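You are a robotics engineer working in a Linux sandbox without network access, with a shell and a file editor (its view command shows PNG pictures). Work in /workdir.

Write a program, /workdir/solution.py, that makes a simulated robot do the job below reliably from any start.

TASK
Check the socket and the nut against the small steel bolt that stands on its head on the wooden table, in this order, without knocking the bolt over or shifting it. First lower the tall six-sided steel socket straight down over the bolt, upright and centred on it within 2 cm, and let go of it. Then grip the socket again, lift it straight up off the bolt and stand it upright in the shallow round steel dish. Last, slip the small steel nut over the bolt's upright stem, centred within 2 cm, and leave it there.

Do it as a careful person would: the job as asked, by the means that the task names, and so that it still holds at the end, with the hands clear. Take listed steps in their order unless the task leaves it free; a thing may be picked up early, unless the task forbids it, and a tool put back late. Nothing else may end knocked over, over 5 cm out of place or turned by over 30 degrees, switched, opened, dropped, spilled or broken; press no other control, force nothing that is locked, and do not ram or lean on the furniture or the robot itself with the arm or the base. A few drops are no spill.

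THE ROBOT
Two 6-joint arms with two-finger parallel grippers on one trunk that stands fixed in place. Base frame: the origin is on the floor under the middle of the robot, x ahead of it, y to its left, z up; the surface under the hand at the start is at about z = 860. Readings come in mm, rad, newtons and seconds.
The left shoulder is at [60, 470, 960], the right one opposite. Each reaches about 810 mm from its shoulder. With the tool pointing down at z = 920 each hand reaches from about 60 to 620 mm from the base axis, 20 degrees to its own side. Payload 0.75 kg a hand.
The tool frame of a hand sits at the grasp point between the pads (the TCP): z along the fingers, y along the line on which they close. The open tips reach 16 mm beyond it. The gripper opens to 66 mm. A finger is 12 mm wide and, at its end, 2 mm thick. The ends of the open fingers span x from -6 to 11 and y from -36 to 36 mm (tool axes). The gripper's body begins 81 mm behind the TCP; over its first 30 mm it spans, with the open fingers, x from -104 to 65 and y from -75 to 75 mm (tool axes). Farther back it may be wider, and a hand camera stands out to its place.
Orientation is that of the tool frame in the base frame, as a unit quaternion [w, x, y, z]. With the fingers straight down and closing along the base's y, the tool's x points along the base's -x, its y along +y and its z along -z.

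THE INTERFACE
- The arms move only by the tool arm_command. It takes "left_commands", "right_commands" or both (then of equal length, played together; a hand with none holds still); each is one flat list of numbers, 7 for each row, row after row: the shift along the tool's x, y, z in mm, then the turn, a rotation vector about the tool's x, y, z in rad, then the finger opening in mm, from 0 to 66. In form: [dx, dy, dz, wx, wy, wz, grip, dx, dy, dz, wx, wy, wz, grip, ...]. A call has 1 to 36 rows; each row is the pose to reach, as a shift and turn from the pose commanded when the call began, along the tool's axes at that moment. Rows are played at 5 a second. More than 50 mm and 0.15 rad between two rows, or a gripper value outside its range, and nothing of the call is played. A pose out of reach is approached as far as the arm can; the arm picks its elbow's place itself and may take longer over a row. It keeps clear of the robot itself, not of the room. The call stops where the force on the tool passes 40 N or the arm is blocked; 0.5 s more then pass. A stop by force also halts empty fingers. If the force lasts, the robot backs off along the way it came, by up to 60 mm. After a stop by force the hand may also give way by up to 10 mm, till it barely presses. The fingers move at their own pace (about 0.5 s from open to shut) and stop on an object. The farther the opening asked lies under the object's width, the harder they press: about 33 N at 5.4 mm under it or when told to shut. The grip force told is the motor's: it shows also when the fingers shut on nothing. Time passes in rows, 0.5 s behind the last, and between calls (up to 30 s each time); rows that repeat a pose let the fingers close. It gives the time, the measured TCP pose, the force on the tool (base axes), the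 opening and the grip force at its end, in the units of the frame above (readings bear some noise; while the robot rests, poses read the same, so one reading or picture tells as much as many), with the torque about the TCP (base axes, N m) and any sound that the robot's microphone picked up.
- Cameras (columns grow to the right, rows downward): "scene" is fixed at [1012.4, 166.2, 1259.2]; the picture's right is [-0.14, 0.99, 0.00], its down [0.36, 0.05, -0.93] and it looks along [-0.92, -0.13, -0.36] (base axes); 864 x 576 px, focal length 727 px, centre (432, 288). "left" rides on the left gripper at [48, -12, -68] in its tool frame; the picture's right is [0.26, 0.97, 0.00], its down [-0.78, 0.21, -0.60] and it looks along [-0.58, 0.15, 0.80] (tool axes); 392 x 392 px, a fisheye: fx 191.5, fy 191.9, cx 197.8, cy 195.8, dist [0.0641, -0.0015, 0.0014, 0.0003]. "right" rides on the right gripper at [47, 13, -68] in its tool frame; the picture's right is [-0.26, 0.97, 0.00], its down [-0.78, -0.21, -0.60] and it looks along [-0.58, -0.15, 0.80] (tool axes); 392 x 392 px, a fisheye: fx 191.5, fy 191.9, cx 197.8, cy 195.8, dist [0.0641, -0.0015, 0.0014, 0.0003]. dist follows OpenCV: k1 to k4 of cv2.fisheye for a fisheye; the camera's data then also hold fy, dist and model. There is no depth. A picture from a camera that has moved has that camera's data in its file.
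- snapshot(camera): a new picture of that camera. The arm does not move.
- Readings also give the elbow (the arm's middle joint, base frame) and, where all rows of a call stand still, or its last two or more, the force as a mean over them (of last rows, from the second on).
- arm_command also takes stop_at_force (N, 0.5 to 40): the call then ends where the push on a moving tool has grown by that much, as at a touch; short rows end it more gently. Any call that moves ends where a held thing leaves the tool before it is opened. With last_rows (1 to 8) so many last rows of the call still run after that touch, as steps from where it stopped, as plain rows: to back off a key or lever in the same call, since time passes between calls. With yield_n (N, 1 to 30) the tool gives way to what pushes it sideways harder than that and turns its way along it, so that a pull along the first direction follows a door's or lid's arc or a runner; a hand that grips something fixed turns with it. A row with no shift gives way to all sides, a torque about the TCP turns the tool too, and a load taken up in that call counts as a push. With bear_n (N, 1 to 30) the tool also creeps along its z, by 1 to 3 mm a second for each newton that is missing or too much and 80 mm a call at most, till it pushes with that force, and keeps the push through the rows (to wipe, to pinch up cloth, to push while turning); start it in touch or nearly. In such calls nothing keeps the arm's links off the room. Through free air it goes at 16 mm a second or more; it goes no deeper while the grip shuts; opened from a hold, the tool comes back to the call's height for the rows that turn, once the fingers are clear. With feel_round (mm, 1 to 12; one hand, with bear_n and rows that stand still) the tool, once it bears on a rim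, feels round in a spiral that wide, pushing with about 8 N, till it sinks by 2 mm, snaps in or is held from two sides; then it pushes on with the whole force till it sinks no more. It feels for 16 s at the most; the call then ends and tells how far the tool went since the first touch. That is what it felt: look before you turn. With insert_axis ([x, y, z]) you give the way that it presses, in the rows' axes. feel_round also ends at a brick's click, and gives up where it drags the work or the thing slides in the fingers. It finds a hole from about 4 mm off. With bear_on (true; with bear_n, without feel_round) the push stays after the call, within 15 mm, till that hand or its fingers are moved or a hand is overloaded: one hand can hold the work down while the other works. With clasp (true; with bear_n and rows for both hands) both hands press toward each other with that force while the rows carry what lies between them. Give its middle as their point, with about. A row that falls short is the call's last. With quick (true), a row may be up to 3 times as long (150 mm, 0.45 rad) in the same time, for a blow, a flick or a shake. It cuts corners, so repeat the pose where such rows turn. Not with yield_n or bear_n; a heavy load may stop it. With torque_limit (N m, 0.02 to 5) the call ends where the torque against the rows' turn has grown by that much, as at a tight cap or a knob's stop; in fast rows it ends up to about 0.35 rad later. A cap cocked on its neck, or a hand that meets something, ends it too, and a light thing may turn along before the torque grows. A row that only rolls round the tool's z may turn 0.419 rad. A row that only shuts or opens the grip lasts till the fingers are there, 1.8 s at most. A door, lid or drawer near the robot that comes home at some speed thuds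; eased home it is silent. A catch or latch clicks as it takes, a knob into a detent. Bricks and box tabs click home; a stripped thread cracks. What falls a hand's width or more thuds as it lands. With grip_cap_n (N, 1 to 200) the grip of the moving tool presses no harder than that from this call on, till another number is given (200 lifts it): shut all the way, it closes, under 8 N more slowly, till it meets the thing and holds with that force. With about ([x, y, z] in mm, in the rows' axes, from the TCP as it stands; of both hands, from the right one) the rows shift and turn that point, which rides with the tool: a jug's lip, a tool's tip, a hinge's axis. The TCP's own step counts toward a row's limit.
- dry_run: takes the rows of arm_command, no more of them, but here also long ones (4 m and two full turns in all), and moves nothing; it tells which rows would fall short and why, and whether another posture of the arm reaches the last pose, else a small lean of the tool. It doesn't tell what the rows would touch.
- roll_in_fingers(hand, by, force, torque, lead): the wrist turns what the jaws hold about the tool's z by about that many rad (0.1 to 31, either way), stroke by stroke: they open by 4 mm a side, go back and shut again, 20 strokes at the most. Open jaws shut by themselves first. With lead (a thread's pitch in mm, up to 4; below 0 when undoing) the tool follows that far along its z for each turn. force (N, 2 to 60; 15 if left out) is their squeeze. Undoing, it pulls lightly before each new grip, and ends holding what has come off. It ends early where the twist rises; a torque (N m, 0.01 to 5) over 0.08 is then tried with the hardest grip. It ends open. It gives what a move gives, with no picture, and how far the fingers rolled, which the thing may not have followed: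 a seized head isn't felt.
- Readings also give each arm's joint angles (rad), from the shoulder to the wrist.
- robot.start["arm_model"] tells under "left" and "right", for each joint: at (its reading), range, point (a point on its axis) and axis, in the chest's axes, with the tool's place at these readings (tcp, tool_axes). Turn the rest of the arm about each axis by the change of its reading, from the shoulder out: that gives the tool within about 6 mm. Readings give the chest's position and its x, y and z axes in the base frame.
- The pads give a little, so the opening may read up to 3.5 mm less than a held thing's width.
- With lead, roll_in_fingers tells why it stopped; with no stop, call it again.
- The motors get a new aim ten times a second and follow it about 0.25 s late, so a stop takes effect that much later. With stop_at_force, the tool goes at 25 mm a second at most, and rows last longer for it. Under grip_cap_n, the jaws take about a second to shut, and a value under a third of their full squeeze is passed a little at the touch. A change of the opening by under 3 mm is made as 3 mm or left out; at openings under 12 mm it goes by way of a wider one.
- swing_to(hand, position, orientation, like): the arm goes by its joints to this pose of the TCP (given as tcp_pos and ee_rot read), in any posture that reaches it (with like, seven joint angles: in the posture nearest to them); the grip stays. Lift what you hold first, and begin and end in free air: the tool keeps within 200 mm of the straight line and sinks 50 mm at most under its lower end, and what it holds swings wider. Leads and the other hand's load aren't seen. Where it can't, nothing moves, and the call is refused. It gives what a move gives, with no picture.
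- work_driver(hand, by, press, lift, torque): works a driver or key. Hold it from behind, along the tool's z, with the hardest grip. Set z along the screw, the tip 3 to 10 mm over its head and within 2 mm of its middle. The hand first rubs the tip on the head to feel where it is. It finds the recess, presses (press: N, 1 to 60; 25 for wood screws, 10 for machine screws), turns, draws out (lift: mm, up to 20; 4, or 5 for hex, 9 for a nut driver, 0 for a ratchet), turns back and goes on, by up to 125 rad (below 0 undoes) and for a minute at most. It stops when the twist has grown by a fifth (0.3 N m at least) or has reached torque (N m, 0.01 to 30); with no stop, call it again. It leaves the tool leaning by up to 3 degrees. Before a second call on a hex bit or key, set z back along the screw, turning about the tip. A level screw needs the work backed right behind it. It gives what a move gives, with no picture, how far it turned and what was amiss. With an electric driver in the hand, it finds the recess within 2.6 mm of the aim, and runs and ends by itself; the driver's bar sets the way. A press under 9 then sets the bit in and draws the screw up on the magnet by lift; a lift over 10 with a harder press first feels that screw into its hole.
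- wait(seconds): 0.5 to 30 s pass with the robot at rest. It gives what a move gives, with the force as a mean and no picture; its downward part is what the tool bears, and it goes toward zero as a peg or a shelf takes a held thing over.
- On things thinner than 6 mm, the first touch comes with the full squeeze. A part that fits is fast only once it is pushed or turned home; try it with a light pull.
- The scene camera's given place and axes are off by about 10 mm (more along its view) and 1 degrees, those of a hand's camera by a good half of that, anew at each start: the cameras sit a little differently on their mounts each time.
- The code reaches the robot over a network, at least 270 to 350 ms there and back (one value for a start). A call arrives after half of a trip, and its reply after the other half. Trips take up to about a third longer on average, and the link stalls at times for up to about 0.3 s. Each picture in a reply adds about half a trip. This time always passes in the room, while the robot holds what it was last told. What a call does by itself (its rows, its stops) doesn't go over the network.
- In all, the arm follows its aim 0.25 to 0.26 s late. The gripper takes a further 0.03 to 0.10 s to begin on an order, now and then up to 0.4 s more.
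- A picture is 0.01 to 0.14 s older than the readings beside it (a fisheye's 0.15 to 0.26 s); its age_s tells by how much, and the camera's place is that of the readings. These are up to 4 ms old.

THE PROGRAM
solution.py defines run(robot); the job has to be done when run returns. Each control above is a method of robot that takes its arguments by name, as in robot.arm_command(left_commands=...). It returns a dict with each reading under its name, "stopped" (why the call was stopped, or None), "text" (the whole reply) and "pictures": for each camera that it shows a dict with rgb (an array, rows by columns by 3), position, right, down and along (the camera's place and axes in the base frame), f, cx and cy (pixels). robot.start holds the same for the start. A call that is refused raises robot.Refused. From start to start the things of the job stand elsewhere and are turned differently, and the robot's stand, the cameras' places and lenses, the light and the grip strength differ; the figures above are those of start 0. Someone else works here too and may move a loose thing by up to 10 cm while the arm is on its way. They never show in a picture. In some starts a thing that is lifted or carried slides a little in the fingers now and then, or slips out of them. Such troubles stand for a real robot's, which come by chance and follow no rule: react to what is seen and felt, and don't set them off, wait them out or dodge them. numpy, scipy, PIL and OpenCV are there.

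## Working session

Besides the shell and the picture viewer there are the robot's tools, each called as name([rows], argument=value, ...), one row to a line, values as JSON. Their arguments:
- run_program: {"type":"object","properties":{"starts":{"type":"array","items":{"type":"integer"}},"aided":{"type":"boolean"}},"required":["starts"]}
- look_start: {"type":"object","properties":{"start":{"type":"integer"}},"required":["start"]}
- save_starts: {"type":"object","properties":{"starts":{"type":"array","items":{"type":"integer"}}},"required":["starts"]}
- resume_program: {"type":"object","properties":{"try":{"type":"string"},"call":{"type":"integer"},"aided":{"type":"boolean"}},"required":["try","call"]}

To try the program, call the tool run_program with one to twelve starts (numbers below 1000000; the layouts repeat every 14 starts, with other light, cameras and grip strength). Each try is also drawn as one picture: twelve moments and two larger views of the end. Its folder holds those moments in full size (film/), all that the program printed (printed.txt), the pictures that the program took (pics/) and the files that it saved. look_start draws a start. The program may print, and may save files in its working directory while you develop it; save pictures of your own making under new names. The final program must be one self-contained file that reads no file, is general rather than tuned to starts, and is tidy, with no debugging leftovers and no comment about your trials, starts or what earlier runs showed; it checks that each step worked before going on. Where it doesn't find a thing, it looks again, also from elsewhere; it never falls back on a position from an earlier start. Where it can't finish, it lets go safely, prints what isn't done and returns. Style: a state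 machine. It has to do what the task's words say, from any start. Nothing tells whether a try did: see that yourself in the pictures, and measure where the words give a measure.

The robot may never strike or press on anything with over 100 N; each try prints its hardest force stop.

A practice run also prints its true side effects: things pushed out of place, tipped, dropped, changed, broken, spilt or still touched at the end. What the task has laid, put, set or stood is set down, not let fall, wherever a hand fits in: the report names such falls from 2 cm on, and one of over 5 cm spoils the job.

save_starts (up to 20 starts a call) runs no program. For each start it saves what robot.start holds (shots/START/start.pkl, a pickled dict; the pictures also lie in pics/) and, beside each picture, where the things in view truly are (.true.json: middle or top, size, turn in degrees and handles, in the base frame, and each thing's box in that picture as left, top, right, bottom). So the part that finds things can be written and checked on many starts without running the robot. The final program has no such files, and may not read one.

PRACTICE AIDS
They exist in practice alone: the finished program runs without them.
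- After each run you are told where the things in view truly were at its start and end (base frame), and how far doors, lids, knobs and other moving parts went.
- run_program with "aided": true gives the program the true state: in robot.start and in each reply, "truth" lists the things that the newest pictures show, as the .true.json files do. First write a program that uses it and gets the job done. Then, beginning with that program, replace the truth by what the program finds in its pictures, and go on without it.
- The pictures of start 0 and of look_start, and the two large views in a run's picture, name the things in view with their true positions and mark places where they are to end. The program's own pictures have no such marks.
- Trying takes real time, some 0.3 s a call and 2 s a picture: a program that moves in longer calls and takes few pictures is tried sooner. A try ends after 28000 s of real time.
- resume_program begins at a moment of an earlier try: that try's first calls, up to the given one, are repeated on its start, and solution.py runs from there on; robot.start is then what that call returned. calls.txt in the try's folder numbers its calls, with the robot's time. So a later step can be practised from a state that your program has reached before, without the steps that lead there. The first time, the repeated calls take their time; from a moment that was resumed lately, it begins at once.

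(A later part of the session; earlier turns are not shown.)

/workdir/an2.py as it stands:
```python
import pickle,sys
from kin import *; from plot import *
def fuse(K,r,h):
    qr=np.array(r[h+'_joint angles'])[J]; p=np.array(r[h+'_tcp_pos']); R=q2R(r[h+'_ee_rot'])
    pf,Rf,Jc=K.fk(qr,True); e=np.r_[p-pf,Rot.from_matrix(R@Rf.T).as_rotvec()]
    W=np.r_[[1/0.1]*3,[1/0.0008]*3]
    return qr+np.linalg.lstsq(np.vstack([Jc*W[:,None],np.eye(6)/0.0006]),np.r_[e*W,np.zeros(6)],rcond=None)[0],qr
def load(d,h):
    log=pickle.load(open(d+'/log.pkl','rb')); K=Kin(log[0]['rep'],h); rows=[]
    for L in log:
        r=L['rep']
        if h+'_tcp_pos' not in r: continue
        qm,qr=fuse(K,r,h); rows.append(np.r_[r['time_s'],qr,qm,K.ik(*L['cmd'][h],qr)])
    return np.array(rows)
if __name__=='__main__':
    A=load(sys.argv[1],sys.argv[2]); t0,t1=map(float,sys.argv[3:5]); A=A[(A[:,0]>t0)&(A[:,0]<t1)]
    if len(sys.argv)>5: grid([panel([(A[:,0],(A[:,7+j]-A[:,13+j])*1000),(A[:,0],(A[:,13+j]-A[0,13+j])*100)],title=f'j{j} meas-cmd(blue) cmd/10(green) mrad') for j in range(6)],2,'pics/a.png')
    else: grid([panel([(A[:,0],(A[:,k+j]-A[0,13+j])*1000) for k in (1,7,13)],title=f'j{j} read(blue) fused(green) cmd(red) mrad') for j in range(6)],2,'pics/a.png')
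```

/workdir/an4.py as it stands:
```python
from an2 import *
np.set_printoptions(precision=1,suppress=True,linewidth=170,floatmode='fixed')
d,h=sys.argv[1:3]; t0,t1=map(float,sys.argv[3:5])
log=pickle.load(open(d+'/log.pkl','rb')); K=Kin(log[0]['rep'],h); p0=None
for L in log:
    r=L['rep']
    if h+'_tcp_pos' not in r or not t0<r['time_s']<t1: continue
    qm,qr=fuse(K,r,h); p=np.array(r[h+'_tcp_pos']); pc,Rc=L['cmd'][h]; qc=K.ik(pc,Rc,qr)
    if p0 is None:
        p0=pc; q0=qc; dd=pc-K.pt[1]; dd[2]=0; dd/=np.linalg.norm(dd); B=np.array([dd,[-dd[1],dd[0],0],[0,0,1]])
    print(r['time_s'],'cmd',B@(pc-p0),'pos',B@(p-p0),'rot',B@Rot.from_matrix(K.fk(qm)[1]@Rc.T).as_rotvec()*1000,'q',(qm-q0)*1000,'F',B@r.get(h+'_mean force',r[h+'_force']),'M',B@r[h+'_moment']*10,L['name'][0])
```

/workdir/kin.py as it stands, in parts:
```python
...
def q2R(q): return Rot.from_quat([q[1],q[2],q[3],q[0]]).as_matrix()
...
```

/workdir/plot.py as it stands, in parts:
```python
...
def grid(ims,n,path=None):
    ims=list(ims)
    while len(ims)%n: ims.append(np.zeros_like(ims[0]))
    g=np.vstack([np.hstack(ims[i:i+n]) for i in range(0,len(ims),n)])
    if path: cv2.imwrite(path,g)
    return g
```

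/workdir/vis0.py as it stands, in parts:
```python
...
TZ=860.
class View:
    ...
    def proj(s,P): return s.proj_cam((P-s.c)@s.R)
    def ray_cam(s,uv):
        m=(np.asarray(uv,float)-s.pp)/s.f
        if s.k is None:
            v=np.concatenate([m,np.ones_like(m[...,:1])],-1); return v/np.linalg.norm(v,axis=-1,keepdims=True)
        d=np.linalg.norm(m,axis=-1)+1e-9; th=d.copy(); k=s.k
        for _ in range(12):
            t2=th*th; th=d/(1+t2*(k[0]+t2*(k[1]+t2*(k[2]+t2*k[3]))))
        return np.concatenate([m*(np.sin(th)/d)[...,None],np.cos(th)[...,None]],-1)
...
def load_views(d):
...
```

run_program(starts=[0], aided=true)

```text
start 0: the program ran to its end; ended at 204 s after 39 calls; force stops 0; side effects: none; picture: runs/009_start0/film.png
truly, at the start (base frame, mm): deep plug socket middle [301.0, 215.0, 892.0], turned -7.0 degrees; bolt middle [346.0, -11.0, 876.0], turned -15.0 degrees; parts dish middle [477.0, 74.0, 873.0], turned -150.0 degrees; nut middle [255.0, -118.0, 865.0], turned -74.0 degrees; mixing cup middle [300.0, -250.0, 911.0], turned -90.0 degrees; two-cycle oil bottle cap middle [500.0, -250.0, 1004.0], turned -90.0 degrees; two-cycle oil bottle middle [500.0, -250.0, 935.0], turned -90.0 degrees; shop rag middle [302.0, -322.0, 865.0], its own corners [[343.0, -308.0, 861.0], [337.0, -305.0, 862.0], [327.0, -303.0, 861.0], [333.0, -273.0, 865.0]], 33% lying open; stir stick middle [240.0, -380.0, 863.0], turned -90.0 degrees; rubber stamp middle [620.0, 250.0, 899.0], turned -180.0 degrees; coolant overflow tank middle [610.0, -130.0, 920.0], turned -90.0 degrees; service card middle [600.0, 350.0, 861.0], turned -180.0 degrees; mixing fuel bottle cap middle [450.0, -460.0, 1004.0], turned -90.0 degrees
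truly, at the end (base frame, mm): deep plug socket middle [301.0, 215.0, 892.0], turned -7.0 degrees; bolt middle [346.0, -11.0, 876.0], turned -15.0 degrees; parts dish middle [477.0, 74.0, 873.0], turned -150.0 degrees; nut middle [255.0, -118.0, 865.0], turned -74.0 degrees; mixing cup middle [300.0, -250.0, 911.0], turned -90.0 degrees; coolant overflow tank middle [610.0, -130.0, 920.0], turned -90.0 degrees; two-cycle oil bottle middle [500.0, -250.0, 935.0], turned -90.0 degrees; two-cycle oil bottle cap middle [500.0, -250.0, 1004.0], turned -90.0 degrees; shop rag middle [302.0, -322.0, 865.0], its own corners [[343.0, -308.0, 861.0], [337.0, -305.0, 862.0], [327.0, -303.0, 861.0], [333.0, -273.0, 865.0]], 33% lying open; rubber stamp middle [620.0, 250.0, 899.0], turned -180.0 degrees; stir stick middle [240.0, -380.0, 863.0], turned -90.0 degrees; service card middle [600.0, 350.0, 861.0], turned -180.0 degrees; mixing fuel bottle cap middle [450.0, -460.0, 1004.0], turned -90.0 degrees
```

```bash
cd /workdir; python3 an4.py $(ls -d runs/* | tail -1) left 1 900
```

```text
2.7 cmd [0.0 0.0 0.0] pos [-2.3  0.9 -0.4] rot [-0.8 11.6  3.6] q [-1.5 -0.8 -0.4 -0.2 12.8  2.3] F [-17.7  -0.2  -2.2] M [0.6 4.7 0.3] a
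6.6 cmd [0.0 0.0 0.0] pos [-1.0  0.8  0.4] rot [0.3 7.1 0.4] q [-1.5  0.3 -4.0  0.3 10.7 -1.3] F [-15.0  -0.1  -1.0] M [-0.1  4.1  0.0] w
10.5 cmd [0.0 0.0 0.0] pos [-0.2  0.6  0.7] rot [ 0.5  5.3 -0.5] q [-1.2  1.6 -6.3  0.3 10.0 -1.9] F [-11.0  -0.1   0.1] M [-0.1  2.9  0.5] w
14.3 cmd [0.0 0.0 0.0] pos [0.3 0.6 0.7] rot [ 0.8  3.5 -0.6] q [-1.2  2.4 -7.4  0.0  8.4 -2.0] F [-8.3 -0.1  0.5] M [-0.5  2.2  0.3] w
16.4 cmd [0.0 0.0 0.0] pos [0.5 0.7 0.7] rot [ 0.8  3.4 -0.5] q [-1.2  3.0 -8.0  0.0  8.4 -2.0] F [-6.9 -0.2  0.9] M [0.0 2.1 0.5] a
18.5 cmd [0.0 0.0 0.0] pos [1.0 0.9 0.6] rot [ 0.9  2.9 -0.3] q [-1.6  4.3 -9.8 -0.1  8.4 -2.1] F [-6.2 -0.0  1.1] M [-0.1  1.9  0.3] a
20.6 cmd [0.0 0.0 0.0] pos [1.1 0.8 0.5] rot [ 0.9  2.9 -0.4] q [-1.5  4.6 -9.9 -0.1  8.2 -2.0] F [-5.5 -0.2  1.0] M [-0.1  1.6  0.2] a
22.7 cmd [0.0 0.0 0.0] pos [1.2 0.9 0.4] rot [ 0.9  2.8 -0.3] q [ -1.5   4.9 -10.1  -0.1   8.0  -2.0] F [-4.9  0.0  1.3] M [0.3 1.3 0.1] a
24.8 cmd [0.0 0.0 0.0] pos [1.3 0.8 0.2] rot [ 0.9  3.0 -0.4] q [ -1.4   5.5 -10.4  -0.0   7.9  -2.0] F [-4.6 -0.1  1.1] M [-0.1  1.6  0.4] a
28.7 cmd [0.0 0.0 0.0] pos [1.1 0.8 0.0] rot [ 0.9  2.8 -0.4] q [-1.5  5.3 -9.2 -0.1  6.8 -2.0] F [-3.9 -0.2  1.0] M [0.1 1.3 0.5] w
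32.6 cmd [0.0 0.0 0.0] pos [ 1.1  0.8 -0.3] rot [ 0.9  3.2 -0.4] q [-1.5  5.7 -9.1 -0.1  6.6 -2.0] F [-3.6  0.0  0.9] M [0.3 0.9 0.4] w
34.7 cmd [0.1 0.0 0.0] pos [ 1.1  0.8 -0.4] rot [ 0.9  3.4 -0.4] q [-1.5  5.8 -9.0 -0.1  6.6 -2.0] F [-3.4 -0.2  0.8] M [0.2 0.7 0.2] a
36.7 cmd [0.2 0.0 0.0] pos [ 1.0  0.7 -0.7] rot [ 0.9  4.0 -0.4] q [-1.4  6.6 -9.2 -0.0  6.7 -2.0] F [6.9 0.3 3.8] M [-0.5  2.3  0.2] a
38.8 cmd [0.3 0.0 0.0] pos [ 0.8  0.6 -1.2] rot [ 1.0  5.2 -1.1] q [-1.2  6.6 -7.9  0.0  6.4 -2.5] F [5.3 0.5 2.9] M [-0.8  1.7  0.5] a
40.9 cmd [0.4 0.0 0.0] pos [ 0.6  0.5 -1.3] rot [ 0.9  5.7 -1.3] q [-0.9  6.4 -7.4  0.1  6.7 -2.4] F [4.4 0.1 2.3] M [-0.4  1.1  0.0] a
42.9 cmd [0.5 0.0 0.0] pos [ 0.4  0.4 -1.5] rot [ 1.4  6.2 -1.5] q [-0.7  6.1 -6.2 -0.4  6.3 -2.4] F [2.8 0.3 2.0] M [-0.4  1.0  0.0] a
45.0 cmd [0.6 0.0 0.0] pos [ 0.5  0.4 -1.6] rot [ 1.3  6.2 -1.6] q [-0.7  6.4 -6.3 -0.3  6.2 -2.4] F [-4.2  0.1 -1.0] M [-0.1 -1.2  0.5] a
47.1 cmd [0.7 0.0 0.0] pos [ 0.6  0.3 -1.5] rot [ 1.3  6.1 -1.6] q [-0.6  6.8 -7.4 -0.3  6.7 -2.4] F [-3.7  0.2 -0.8] M [-0.2 -1.2  0.5] a
49.2 cmd [0.8 0.0 0.0] pos [ 0.7  0.3 -1.3] rot [ 0.8  5.4 -1.4] q [-0.7  6.6 -7.7  0.2  6.5 -2.4] F [-8.3 -0.4 -2.4] M [ 0.3 -2.5  0.1] a
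50.3 cmd [-7.2 -0.0  0.0] pos [ -5.5   0.6 -12.2] rot [ 0.9 28.0 -1.1] q [-1.1  7.0 22.9  0.1 -1.9 -2.5] F [20.1  0.2  2.0] M [0.1 4.7 0.3] a
52.3 cmd [-7.2 -0.0  0.0] pos [ -6.5   0.6 -13.7] rot [ 1.3 29.5 -1.3] q [-1.0  6.0 29.1 -0.3 -5.6 -2.4] F [21.2 -0.2  0.9] M [0.3 4.3 0.3] a
56.2 cmd [-7.2 -0.0  0.0] pos [ -6.9   0.6 -13.3] rot [ 1.4 29.4 -1.3] q [-1.1  4.2 30.7 -0.4 -5.5 -2.5] F [17.7 -0.0 -0.2] M [0.1 3.4 0.4] w
67.1 cmd [-7.2 -0.0  0.0] pos [ -7.2   0.6 -11.6] rot [ 1.1 25.5 -1.2] q [-1.0 -0.9 34.2 -0.1 -7.8 -2.5] F [12.0 -0.2 -1.2] M [-0.3  1.3  0.2] w
87.9 cmd [-7.2 -0.0  0.0] pos [-7.3  0.8 -8.3] rot [ 1.5 19.1 -1.8] q [-1.5 -7.3 35.0  0.0 -8.5 -3.7] F [ 6.8  0.0 -1.5] M [-0.1  0.2  0.0] w
89.0 cmd [0.8 0.0 0.0] pos [-0.3  0.6  2.1] rot [ 1.0 -0.3 -0.9] q [-1.1 -2.9 -2.5 -0.1  5.1 -2.2] F [-19.8  -0.4  -4.8] M [ 0.3 -4.1  0.2] a
91.1 cmd [0.8 0.0 0.0] pos [0.5 0.7 2.5] rot [ 1.1 -0.3 -0.8] q [-1.3 -0.4 -7.9 -0.2  8.0 -2.3] F [-18.6  -0.4  -4.2] M [ 0.3 -4.0 -0.2] a
95.0 cmd [0.8 0.0 0.0] pos [1.0 0.9 2.9] rot [ 1.2 -1.2 -0.6] q [ -1.5   0.6 -10.7  -0.2   8.9  -2.3] F [-14.7  -0.3  -2.7] M [ 0.1 -3.4  0.3] w
105.8 cmd [0.8 0.0 0.0] pos [1.5 1.0 2.4] rot [ 1.3  0.1 -0.5] q [ -1.8   3.6 -14.0  -0.3  10.5  -2.4] F [-8.8 -0.3 -0.7] M [ 0.2 -1.8  0.3] w
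126.7 cmd [0.8 0.0 0.0] pos [1.6 1.2 1.1] rot [ 1.5  3.6 -1.5] q [ -2.3   6.5 -15.1   0.3  12.2  -4.3] F [-4.3 -0.2  0.4] M [ 0.2 -0.5  0.3] w
127.8 cmd [-7.2 -0.0  0.0] pos [ -6.3   1.3 -13.4] rot [ 0.6 29.9 -1.2] q [-2.8  6.6 27.2  1.3 -3.9 -4.7] F [22.2 -0.7  1.8] M [ 0.1  4.7 -0.1] a
129.8 cmd [-7.2 -0.0  0.0] pos [ -6.7   1.2 -13.6] rot [ 0.6 30.5 -1.2] q [-2.7  5.7 28.9  1.3 -4.0 -4.7] F [18.8  0.5  0.2] M [-0.4  3.5  0.2] a
133.7 cmd [-7.2 -0.0  0.0] pos [ -7.0   0.9 -13.1] rot [ 1.7 29.2 -2.0] q [-1.6  3.9 30.7 -0.1 -5.4 -4.0] F [15.8  0.4 -0.5] M [-0.5  2.8 -0.1] w
144.6 cmd [-7.2 -0.0  0.0] pos [ -7.3   0.6 -11.2] rot [ 1.8 24.9 -2.7] q [-1.2 -1.3 33.4 -0.1 -7.3 -4.2] F [11.2  0.2 -1.4] M [-0.4  1.4  0.0] w
165.5 cmd [-7.2 -0.0  0.0] pos [-7.2  0.6 -8.0] rot [ 1.4 18.9 -2.5] q [-1.2 -7.3 34.0  0.4 -7.7 -4.1] F [ 6.6  0.0 -1.5] M [ 0.2  0.4 -0.1] w
166.5 cmd [0.8 0.0 0.0] pos [-0.7  0.5  2.2] rot [ 1.7 -0.1 -2.7] q [-1.0 -4.4 -0.6  0.1  4.9 -4.1] F [-19.4   0.3  -4.7] M [ 0.5 -4.5  0.2] a
168.6 cmd [0.8 0.0 0.0] pos [-0.2  0.5  2.7] rot [ 1.7 -0.6 -2.7] q [-1.0 -3.1 -4.1  0.1  6.6 -4.1] F [-18.6  -0.1  -4.1] M [-0.1 -4.1  0.0] a
172.5 cmd [0.8 0.0 0.0] pos [0.2 0.4 3.0] rot [ 1.6 -1.4 -2.9] q [-0.8 -2.5 -5.6  0.1  6.7 -4.1] F [-14.4  -0.1  -2.6] M [-0.2 -3.0  0.2] w
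183.4 cmd [0.8 0.0 0.0] pos [0.7 0.5 2.7] rot [ 1.6 -0.6 -2.8] q [-1.0  0.1 -9.2  0.1  8.5 -4.1] F [-8.8 -0.0 -0.7] M [ 0.0 -1.7 -0.2] w
204.2 cmd [0.8 0.0 0.0] pos [0.9 0.9 1.1] rot [ 1.9  3.3 -2.3] q [ -1.7   4.1 -11.4  -0.1  10.5  -4.3] F [-4.1 -0.0  0.4] M [ 0.2 -0.5  0.0] w
```

```bash
cd /workdir
python3 -c "
from vis0 import *; from plot import grid
ims=[]
for s in range(6):
    st=pickle.load(open(f'shots/{s}/start.pkl','rb'))
    for h in ('left','right'):
        v=View(st['pictures'][h]); p=np.array(st[h+'_tcp_pos']); R=q2R(st[h+'_ee_rot'])
        print(s,h,np.round(R.T@(v.c-p),1),np.round(R.T@v.R[:,2],2),np.round(R.T@v.R[:,0],2),v.f,v.pp,v.k)
        for sg in (-1,1):
            P=np.array([[x,sg*y,z] for x,y,z in ((0,33,16),(6,33,16),(-6,33,16),(0,33,0))])
            uv=v.proj(p+P@R.T); c=uv[0].round().astype(int); r=32
            im=cv2.resize((255*(v.rgb[c[1]-r:c[1]+r,c[0]-r:c[0]+r,::-1]/255.)**0.6).astype(np.uint8),None,fx=4,fy=4,interpolation=cv2.INTER_CUBIC)
            for k,u in enumerate(uv): cv2.circle(im,tuple(((u-c+r+0.5)*4).astype(int)),2,[(0,0,255),(0,255,0),(255,0,0),(0,255,255)][k],-1)
            ims.append(im)
grid(ims,6,'pics/a.png')
"
```

```text
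0 left [ 47.5 -11.3 -68.2] [-0.58  0.15  0.8 ] [0.26 0.97 0.  ] [191.5 191.9] [197.3 195.3] [ 0.0641 -0.0015  0.0014  0.0003]
0 right [ 47.7  11.6 -67.9] [-0.58 -0.15  0.8 ] [-0.26  0.97  0.  ] [191.5 191.9] [197.3 195.3] [ 0.0641 -0.0015  0.0014  0.0003]
1 left [ 47.4 -14.  -68.6] [-0.58  0.15  0.8 ] [0.26 0.97 0.  ] [191.5 191.9] [197.3 195.3] [ 0.0641 -0.0015  0.0014  0.0003]
1 right [ 46.9  14.  -67.6] [-0.58 -0.15  0.8 ] [-0.26  0.97  0.  ] [191.5 191.9] [197.3 195.3] [ 0.0641 -0.0015  0.0014  0.0003]
2 left [ 47.3 -11.3 -68.3] [-0.58  0.15  0.8 ] [ 0.26  0.97 -0.  ] [191.5 191.9] [197.3 195.3] [ 0.0641 -0.0015  0.0014  0.0003]
2 right [ 48.3  11.6 -67.7] [-0.58 -0.15  0.8 ] [-0.26  0.97  0.  ] [191.5 191.9] [197.3 195.3] [ 0.0641 -0.0015  0.0014  0.0003]
3 left [ 48.7 -12.2 -67.9] [-0.58  0.15  0.8 ] [ 0.26  0.97 -0.  ] [191.5 191.9] [197.3 195.3] [ 0.0641 -0.0015  0.0014  0.0003]
3 right [ 47.   11.8 -67.8] [-0.58 -0.15  0.8 ] [-0.25  0.97 -0.  ] [191.5 191.9] [197.3 195.3] [ 0.0641 -0.0015  0.0014  0.0003]
4 left [ 46.7 -11.4 -68.1] [-0.58  0.15  0.8 ] [ 0.26  0.97 -0.  ] [191.5 191.9] [197.3 195.3] [ 0.0641 -0.0015  0.0014  0.0003]
4 right [ 48.4  11.7 -67.8] [-0.58 -0.15  0.8 ] [-0.25  0.97  0.  ] [191.5 191.9] [197.3 195.3] [ 0.0641 -0.0015  0.0014  0.0003]
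5 left [ 47.1 -11.4 -68.4] [-0.58  0.15  0.8 ] [0.26 0.97 0.  ] [191.5 191.9] [197.3 195.3] [ 0.0641 -0.0015  0.0014  0.0003]
5 right [ 48.2  12.2 -68. ] [-0.58 -0.15  0.8 ] [-0.26  0.97  0.  ] [191.5 191.9] [197.3 195.3] [ 0.0641 -0.0015  0.0014  0.0003]
```

View /workdir/pics/a.png

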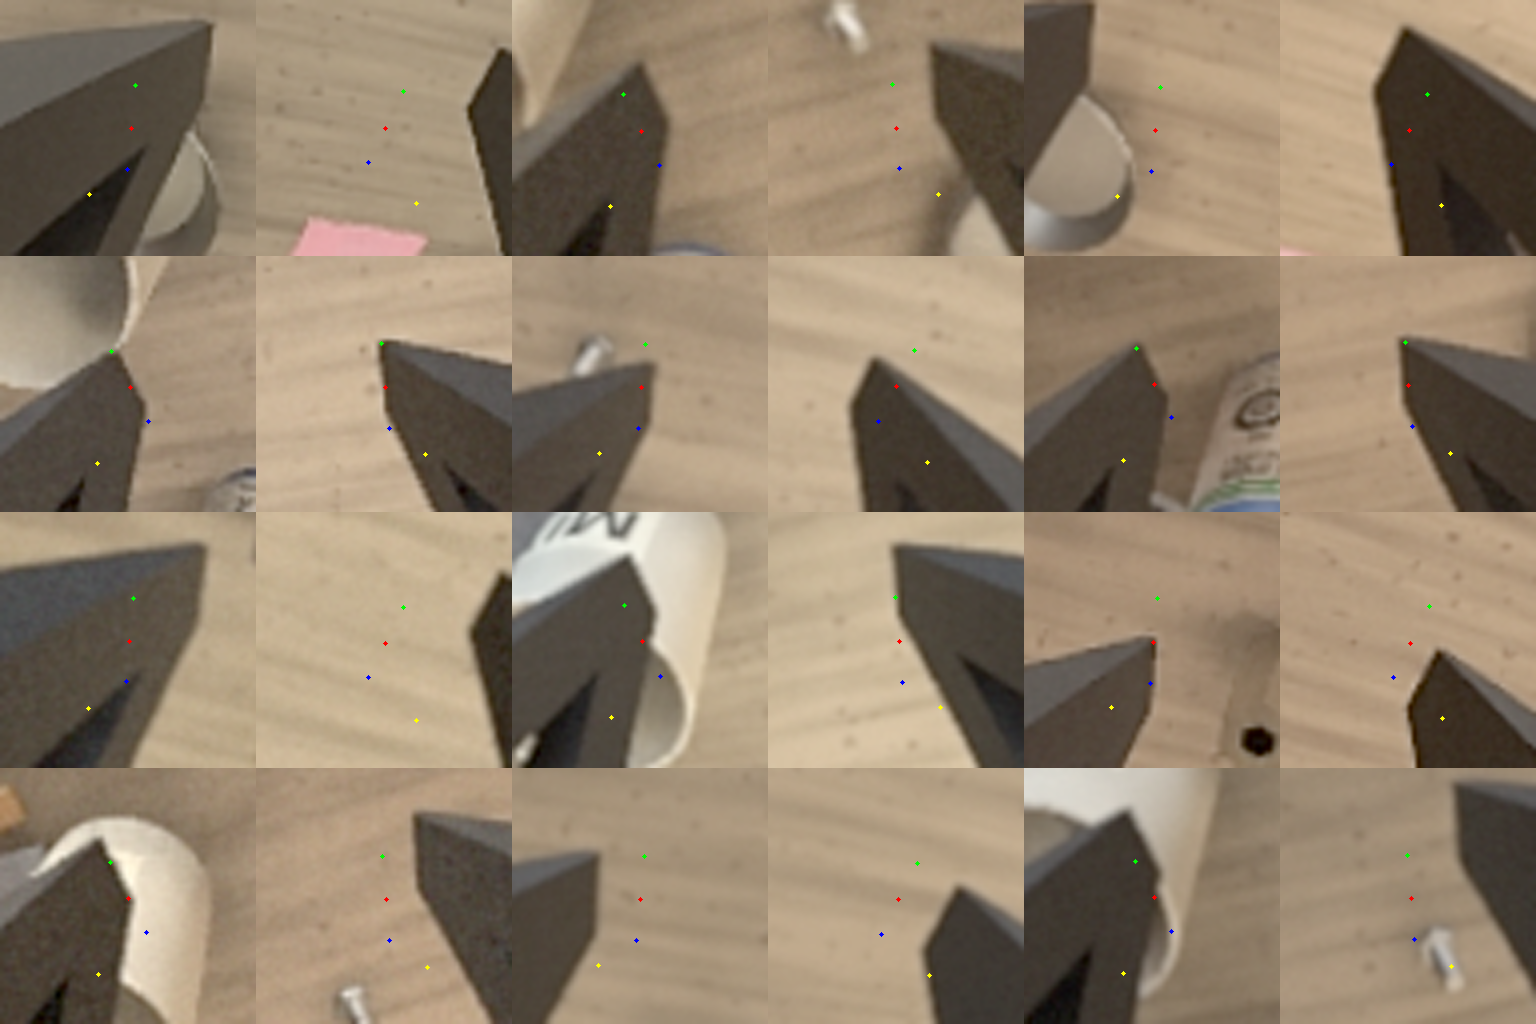

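```bash
cd /workdir
cat > t_mask.py <<'E'
from vis0 import *; from plot import grid
def wood_mask(v):
    im=cv2.GaussianBlur(v.rgb.astype(np.float32),(0,0),1.0)+2
    L=np.log(im); lum=L.mean(2); a=L[...,0]-L[...,2]; b=L[...,1]-(L[...,0]+L[...,2])/2
    uv=np.dstack(np.meshgrid(np.arange(392),np.arange(392))).astype(float)
    d=v.ray_cam(uv)@v.R.T; t=(TZ-v.c[2])/np.minimum(d[...,2],-1e-3); P=v.c+d*t[...,None]
    on=(d[...,2]<-0.3)&(P[...,0]>270)&(P[...,0]<650)&(abs(P[...,1])<350)&(uv[...,1]<130)&(lum>np.log(30))
    l0,a0,b0=[np.median(x[on]) for x in (lum,a,b)]
    m=(abs(a-a0)<0.2)&(abs(b-b0)<0.07)&(lum>l0-0.75)&(lum<l0+0.6)&(d[...,2]<-0.2)
    m=cv2.morphologyEx(m.astype(np.uint8),cv2.MORPH_CLOSE,np.ones((5,5),np.uint8))
    m=cv2.erode(m,np.ones((7,7),np.uint8))
    return m>0,(l0,a0,b0)
if __name__=='__main__':
    ims=[]
    for d,idx in (('runs/006_start0',(5,9,24)),('runs/006_start2',(5,14,20)),('runs/006_start7',(6,9,25)),('runs/008_start0',(7,9,12))):
        V,log=load_views(d)
        for i in idx:
            v=V[i]
            if v.hand=='scene': v=V[i+1]
            m,c=wood_mask(v); im=v.rgb[...,::-1].copy(); print(np.round(c,2),end='')
            cs,_=cv2.findContours(m.astype(np.uint8),cv2.RETR_LIST,cv2.CHAIN_APPROX_NONE); cv2.drawContours(im,cs,-1,(0,255,0)); ims.append(im)
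    grid(ims,4,'pics/a.png')
E
python3 t_mask.py
```

```text
[4.59 0.47 0.06][4.49 0.47 0.06][4.39 0.59 0.05][4.7  0.49 0.05][4.46 0.5  0.04][4.31 0.61 0.04][4.76 0.44 0.04][4.44 0.46 0.04][4.83 0.43 0.05][3.97 0.64 0.08][4.27 0.61 0.05][4.19 0.62 0.05]
```

View /workdir/pics/a.png

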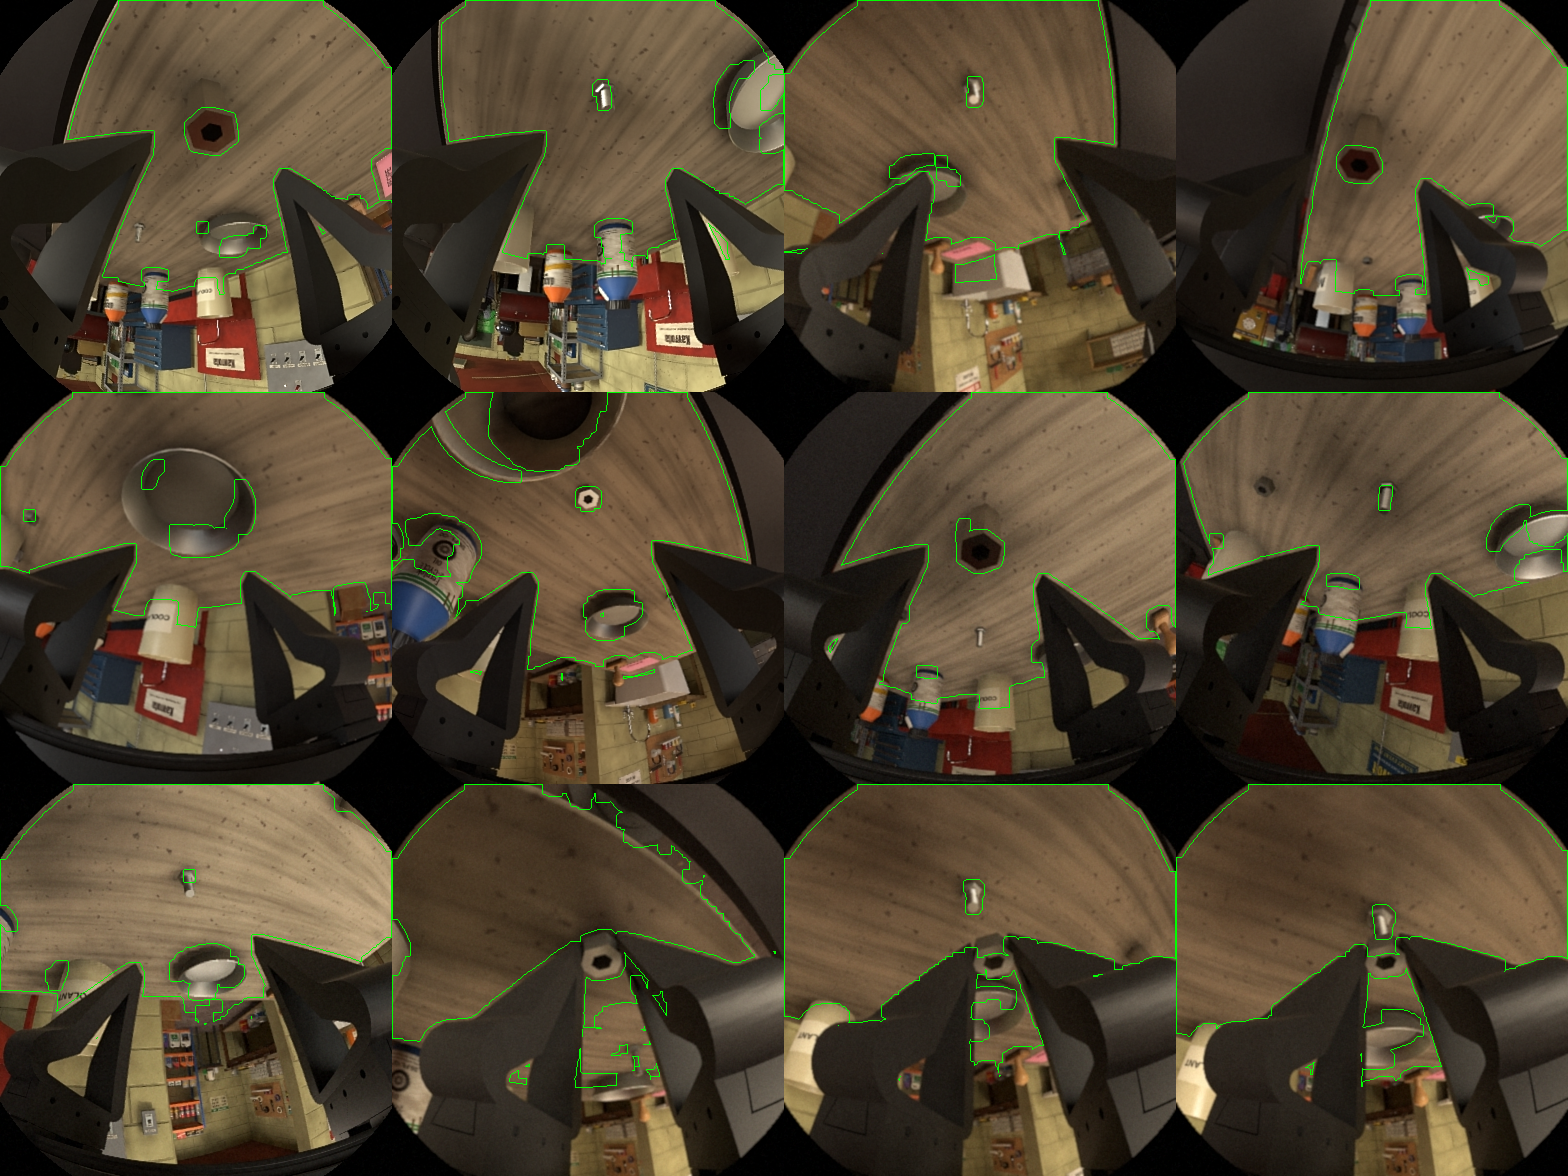

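```bash
cd /workdir && ls && cat explib.py kin.py vis0.py
```

```text
an1.py
an2.py
an3.py
an4.py
exp1.py
exp2.py
exp3.py
exp5.py
exp6.py
exp7.py
exp8.py
exp9.py
explib.py
kin.py
pics
plot.py
runs
shots
solution.py
start0
summ.py
t_mask.py
vis0.py
import numpy as np, pickle, time
from scipy.spatial.transform import Rotation as Rot
def q2R(q): return Rot.from_quat([q[1],q[2],q[3],q[0]]).as_matrix()
def R2q(R):
    x,y,z,w=Rot.from_matrix(R).as_quat(); return [w,x,y,z]
SH={'left':np.array([60,470,960.]),'right':np.array([60,-470,960.])}
def tool_R(az,tilt):
    d=np.array([np.cos(az),np.sin(az),0]); up=np.array([0,0,1.])
    z=np.sin(tilt)*d-np.cos(tilt)*up
    y=np.cross(up,d)
    return np.column_stack([np.cross(y,z),y,z])
def azim(h,p): return np.arctan2(p[1]-SH[h][1],p[0]-SH[h][0])
class X:
    def __init__(s,robot):
        s.r=robot; s.last=robot.start; s.log=[]
        s.cmd={h:(np.array(robot.start[h+'_tcp_pos'],float),q2R(robot.start[h+'_ee_rot'])) for h in('left','right')}
        s.grip={h:66. for h in('left','right')}
        s.rec('start',{},robot.start)
    def rec(s,name,args,rep,tag=None):
        s.log.append(dict(name=name,args=args,rep=rep,tag=tag,cmd={h:(p.copy(),R.copy()) for h,(p,R) in s.cmd.items()}))
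        if 'left_tcp_pos' in rep or 'right_tcp_pos' in rep: s.last={**s.last,**rep}
    def save(s): pickle.dump(s.log,open('log.pkl','wb'))
    def meas(s,h): return np.array(s.last[h+'_tcp_pos'],float),q2R(s.last[h+'_ee_rot'])
    def path(s,h,poses,tag=None,**kw):
        p0,R0=s.cmd[h]; rows=[]
        for p,R,g in poses:
            rows+=list(R0.T@(p-p0))+list(Rot.from_matrix(R0.T@R).as_rotvec())+[g]
        rep=s.r.arm_command(**{h+'_commands':[float(v) for v in rows]},**kw)
        s.cmd[h]=(np.array(poses[-1][0],float),poses[-1][1]); s.grip[h]=poses[-1][2]
        s.rec('arm',dict(h=h,rows=rows,**kw),rep,tag); return rep
    def move(s,h,p=None,R=None,g=None,step=30,hold=0,tag=None,**kw):
        p0,R0=s.cmd[h]; p=p0 if p is None else np.array(p,float); R=R0 if R is None else R; g=s.grip[h] if g is None else g
        w=Rot.from_matrix(R0.T@R).as_rotvec()
        n=int(max(1,np.ceil(np.linalg.norm(p-p0)/step),np.ceil(np.linalg.norm(w)/0.12)))
        poses=[(p0+(p-p0)*k/n,R0@Rot.from_rotvec(w*k/n).as_matrix(),g) for k in range(1,n+1)]+[(p,R,g)]*hold
        return s.path(h,poses,tag,**kw)
    def snap(s,c,tag=None):
        rep=s.r.snapshot(camera=c); s.rec('snap',dict(camera=c),rep,tag); return rep
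    def err(s,h):
        p,R=s.meas(h); pc,Rc=s.cmd[h]
        return np.round(p-pc,1),np.round(np.degrees(Rot.from_matrix(R@Rc.T).as_rotvec()),2)
import numpy as np
from scipy.spatial.transform import Rotation as Rot
def q2R(q): return Rot.from_quat([q[1],q[2],q[3],q[0]]).as_matrix()
J=[0,1,3,4,5,6]
class Kin:
    def __init__(s,start,h):
        m=start['arm_model'][h]; c=np.array([0,0,960.])
        s.at=np.array(m['at'])[J]; s.pt=np.array(m['point'])[J]+c; ax=np.array(m['axis'])[J]; s.ax=ax/np.linalg.norm(ax,axis=1)[:,None]
        s.tcp=np.array(m['tcp'])+c; s.R=Rot.from_matrix(np.array(m['tool_axes']).T).as_matrix()
    def fk(s,q,jac=False):
        R=np.eye(3); t=np.zeros(3); A=[];P=[]
        for i in range(6):
            A.append(R@s.ax[i]); P.append(R@s.pt[i]+t)
            Ri=Rot.from_rotvec(s.ax[i]*(q[i]-s.at[i])).as_matrix()
            t=t+R@(s.pt[i]-Ri@s.pt[i]); R=R@Ri
        p=R@s.tcp+t
        if jac:
            A=np.array(A);P=np.array(P)
            return p,R@s.R,np.vstack([np.cross(A,p-P).T,A.T])
        return p,R@s.R
    def ik(s,p,R,q):
        q=np.array(q,float)
        for _ in range(30):
            pp,RR,Jc=s.fk(q,True)
            e=np.r_[p-pp,Rot.from_matrix(R@RR.T).as_rotvec()]
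            dq=np.linalg.solve(Jc,e); dq*=min(1,0.3/max(abs(dq).max(),1e-9)); q+=dq
            if abs(dq).max()<1e-7: break
        return q
import numpy as np, cv2, pickle
from scipy.spatial.transform import Rotation as Rot
from kin import *
TZ=860.
class View:
    def __init__(s,pic,hand=None):
        s.pic=pic; s.hand=hand; s.rgb=np.asarray(pic['rgb'])
        s.R0=Rot.from_matrix(np.column_stack([pic['right'],pic['down'],pic['along']])).as_matrix(); s.c0=np.array(pic['position'],float)
        s.R=s.R0.copy(); s.c=s.c0.copy(); s.f=np.array([pic['f'],pic.get('fy',pic['f'])]); s.pp=np.array([pic['cx'],pic['cy']])-0.5
        s.k=np.array(pic['dist']) if 'dist' in pic else None
        g=s.rgb.astype(np.float32).mean(2); s.g=np.log(g+8)
    def proj_cam(s,X):
        if s.k is None: return X[...,:2]/np.maximum(X[...,2:],1e-6)*s.f+s.pp
        r=np.hypot(X[...,0],X[...,1])+1e-9; th=np.arctan2(r,X[...,2]); t2=th*th; k=s.k
        d=th*(1+t2*(k[0]+t2*(k[1]+t2*(k[2]+t2*k[3]))))
        return X[...,:2]*(d/r)[...,None]*s.f+s.pp
    def proj(s,P): return s.proj_cam((P-s.c)@s.R)
    def ray_cam(s,uv):
        m=(np.asarray(uv,float)-s.pp)/s.f
        if s.k is None:
            v=np.concatenate([m,np.ones_like(m[...,:1])],-1); return v/np.linalg.norm(v,axis=-1,keepdims=True)
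        d=np.linalg.norm(m,axis=-1)+1e-9; th=d.copy(); k=s.k
        for _ in range(12):
            t2=th*th; th=d/(1+t2*(k[0]+t2*(k[1]+t2*(k[2]+t2*k[3]))))
        return np.concatenate([m*(np.sin(th)/d)[...,None],np.cos(th)[...,None]],-1)
    def ortho(s,x0,y0,n,m,res,z=TZ,img=None):
        X,Y=np.meshgrid(x0+np.arange(m)*res,y0+np.arange(n)*res)
        uv=s.proj(np.dstack([X,Y,np.full_like(X,z)])).astype(np.float32)
        return cv2.remap(s.rgb if img is None else img,uv,None,cv2.INTER_CUBIC)
def load_views(d):
    log=pickle.load(open(d+'/log.pkl','rb')); V=[]; last=log[0]['rep']
    for i,L in enumerate(log):
        r=L['rep']
        if 'left_tcp_pos' in r: last=r
        for c,p in r['pictures'].items():
            v=View(p,c); v.read=last; v.tag=L['tag']; v.truth={t['name']:t for t in r.get('truth',[])}; v.i=i; V.append(v)
    return V,log
```

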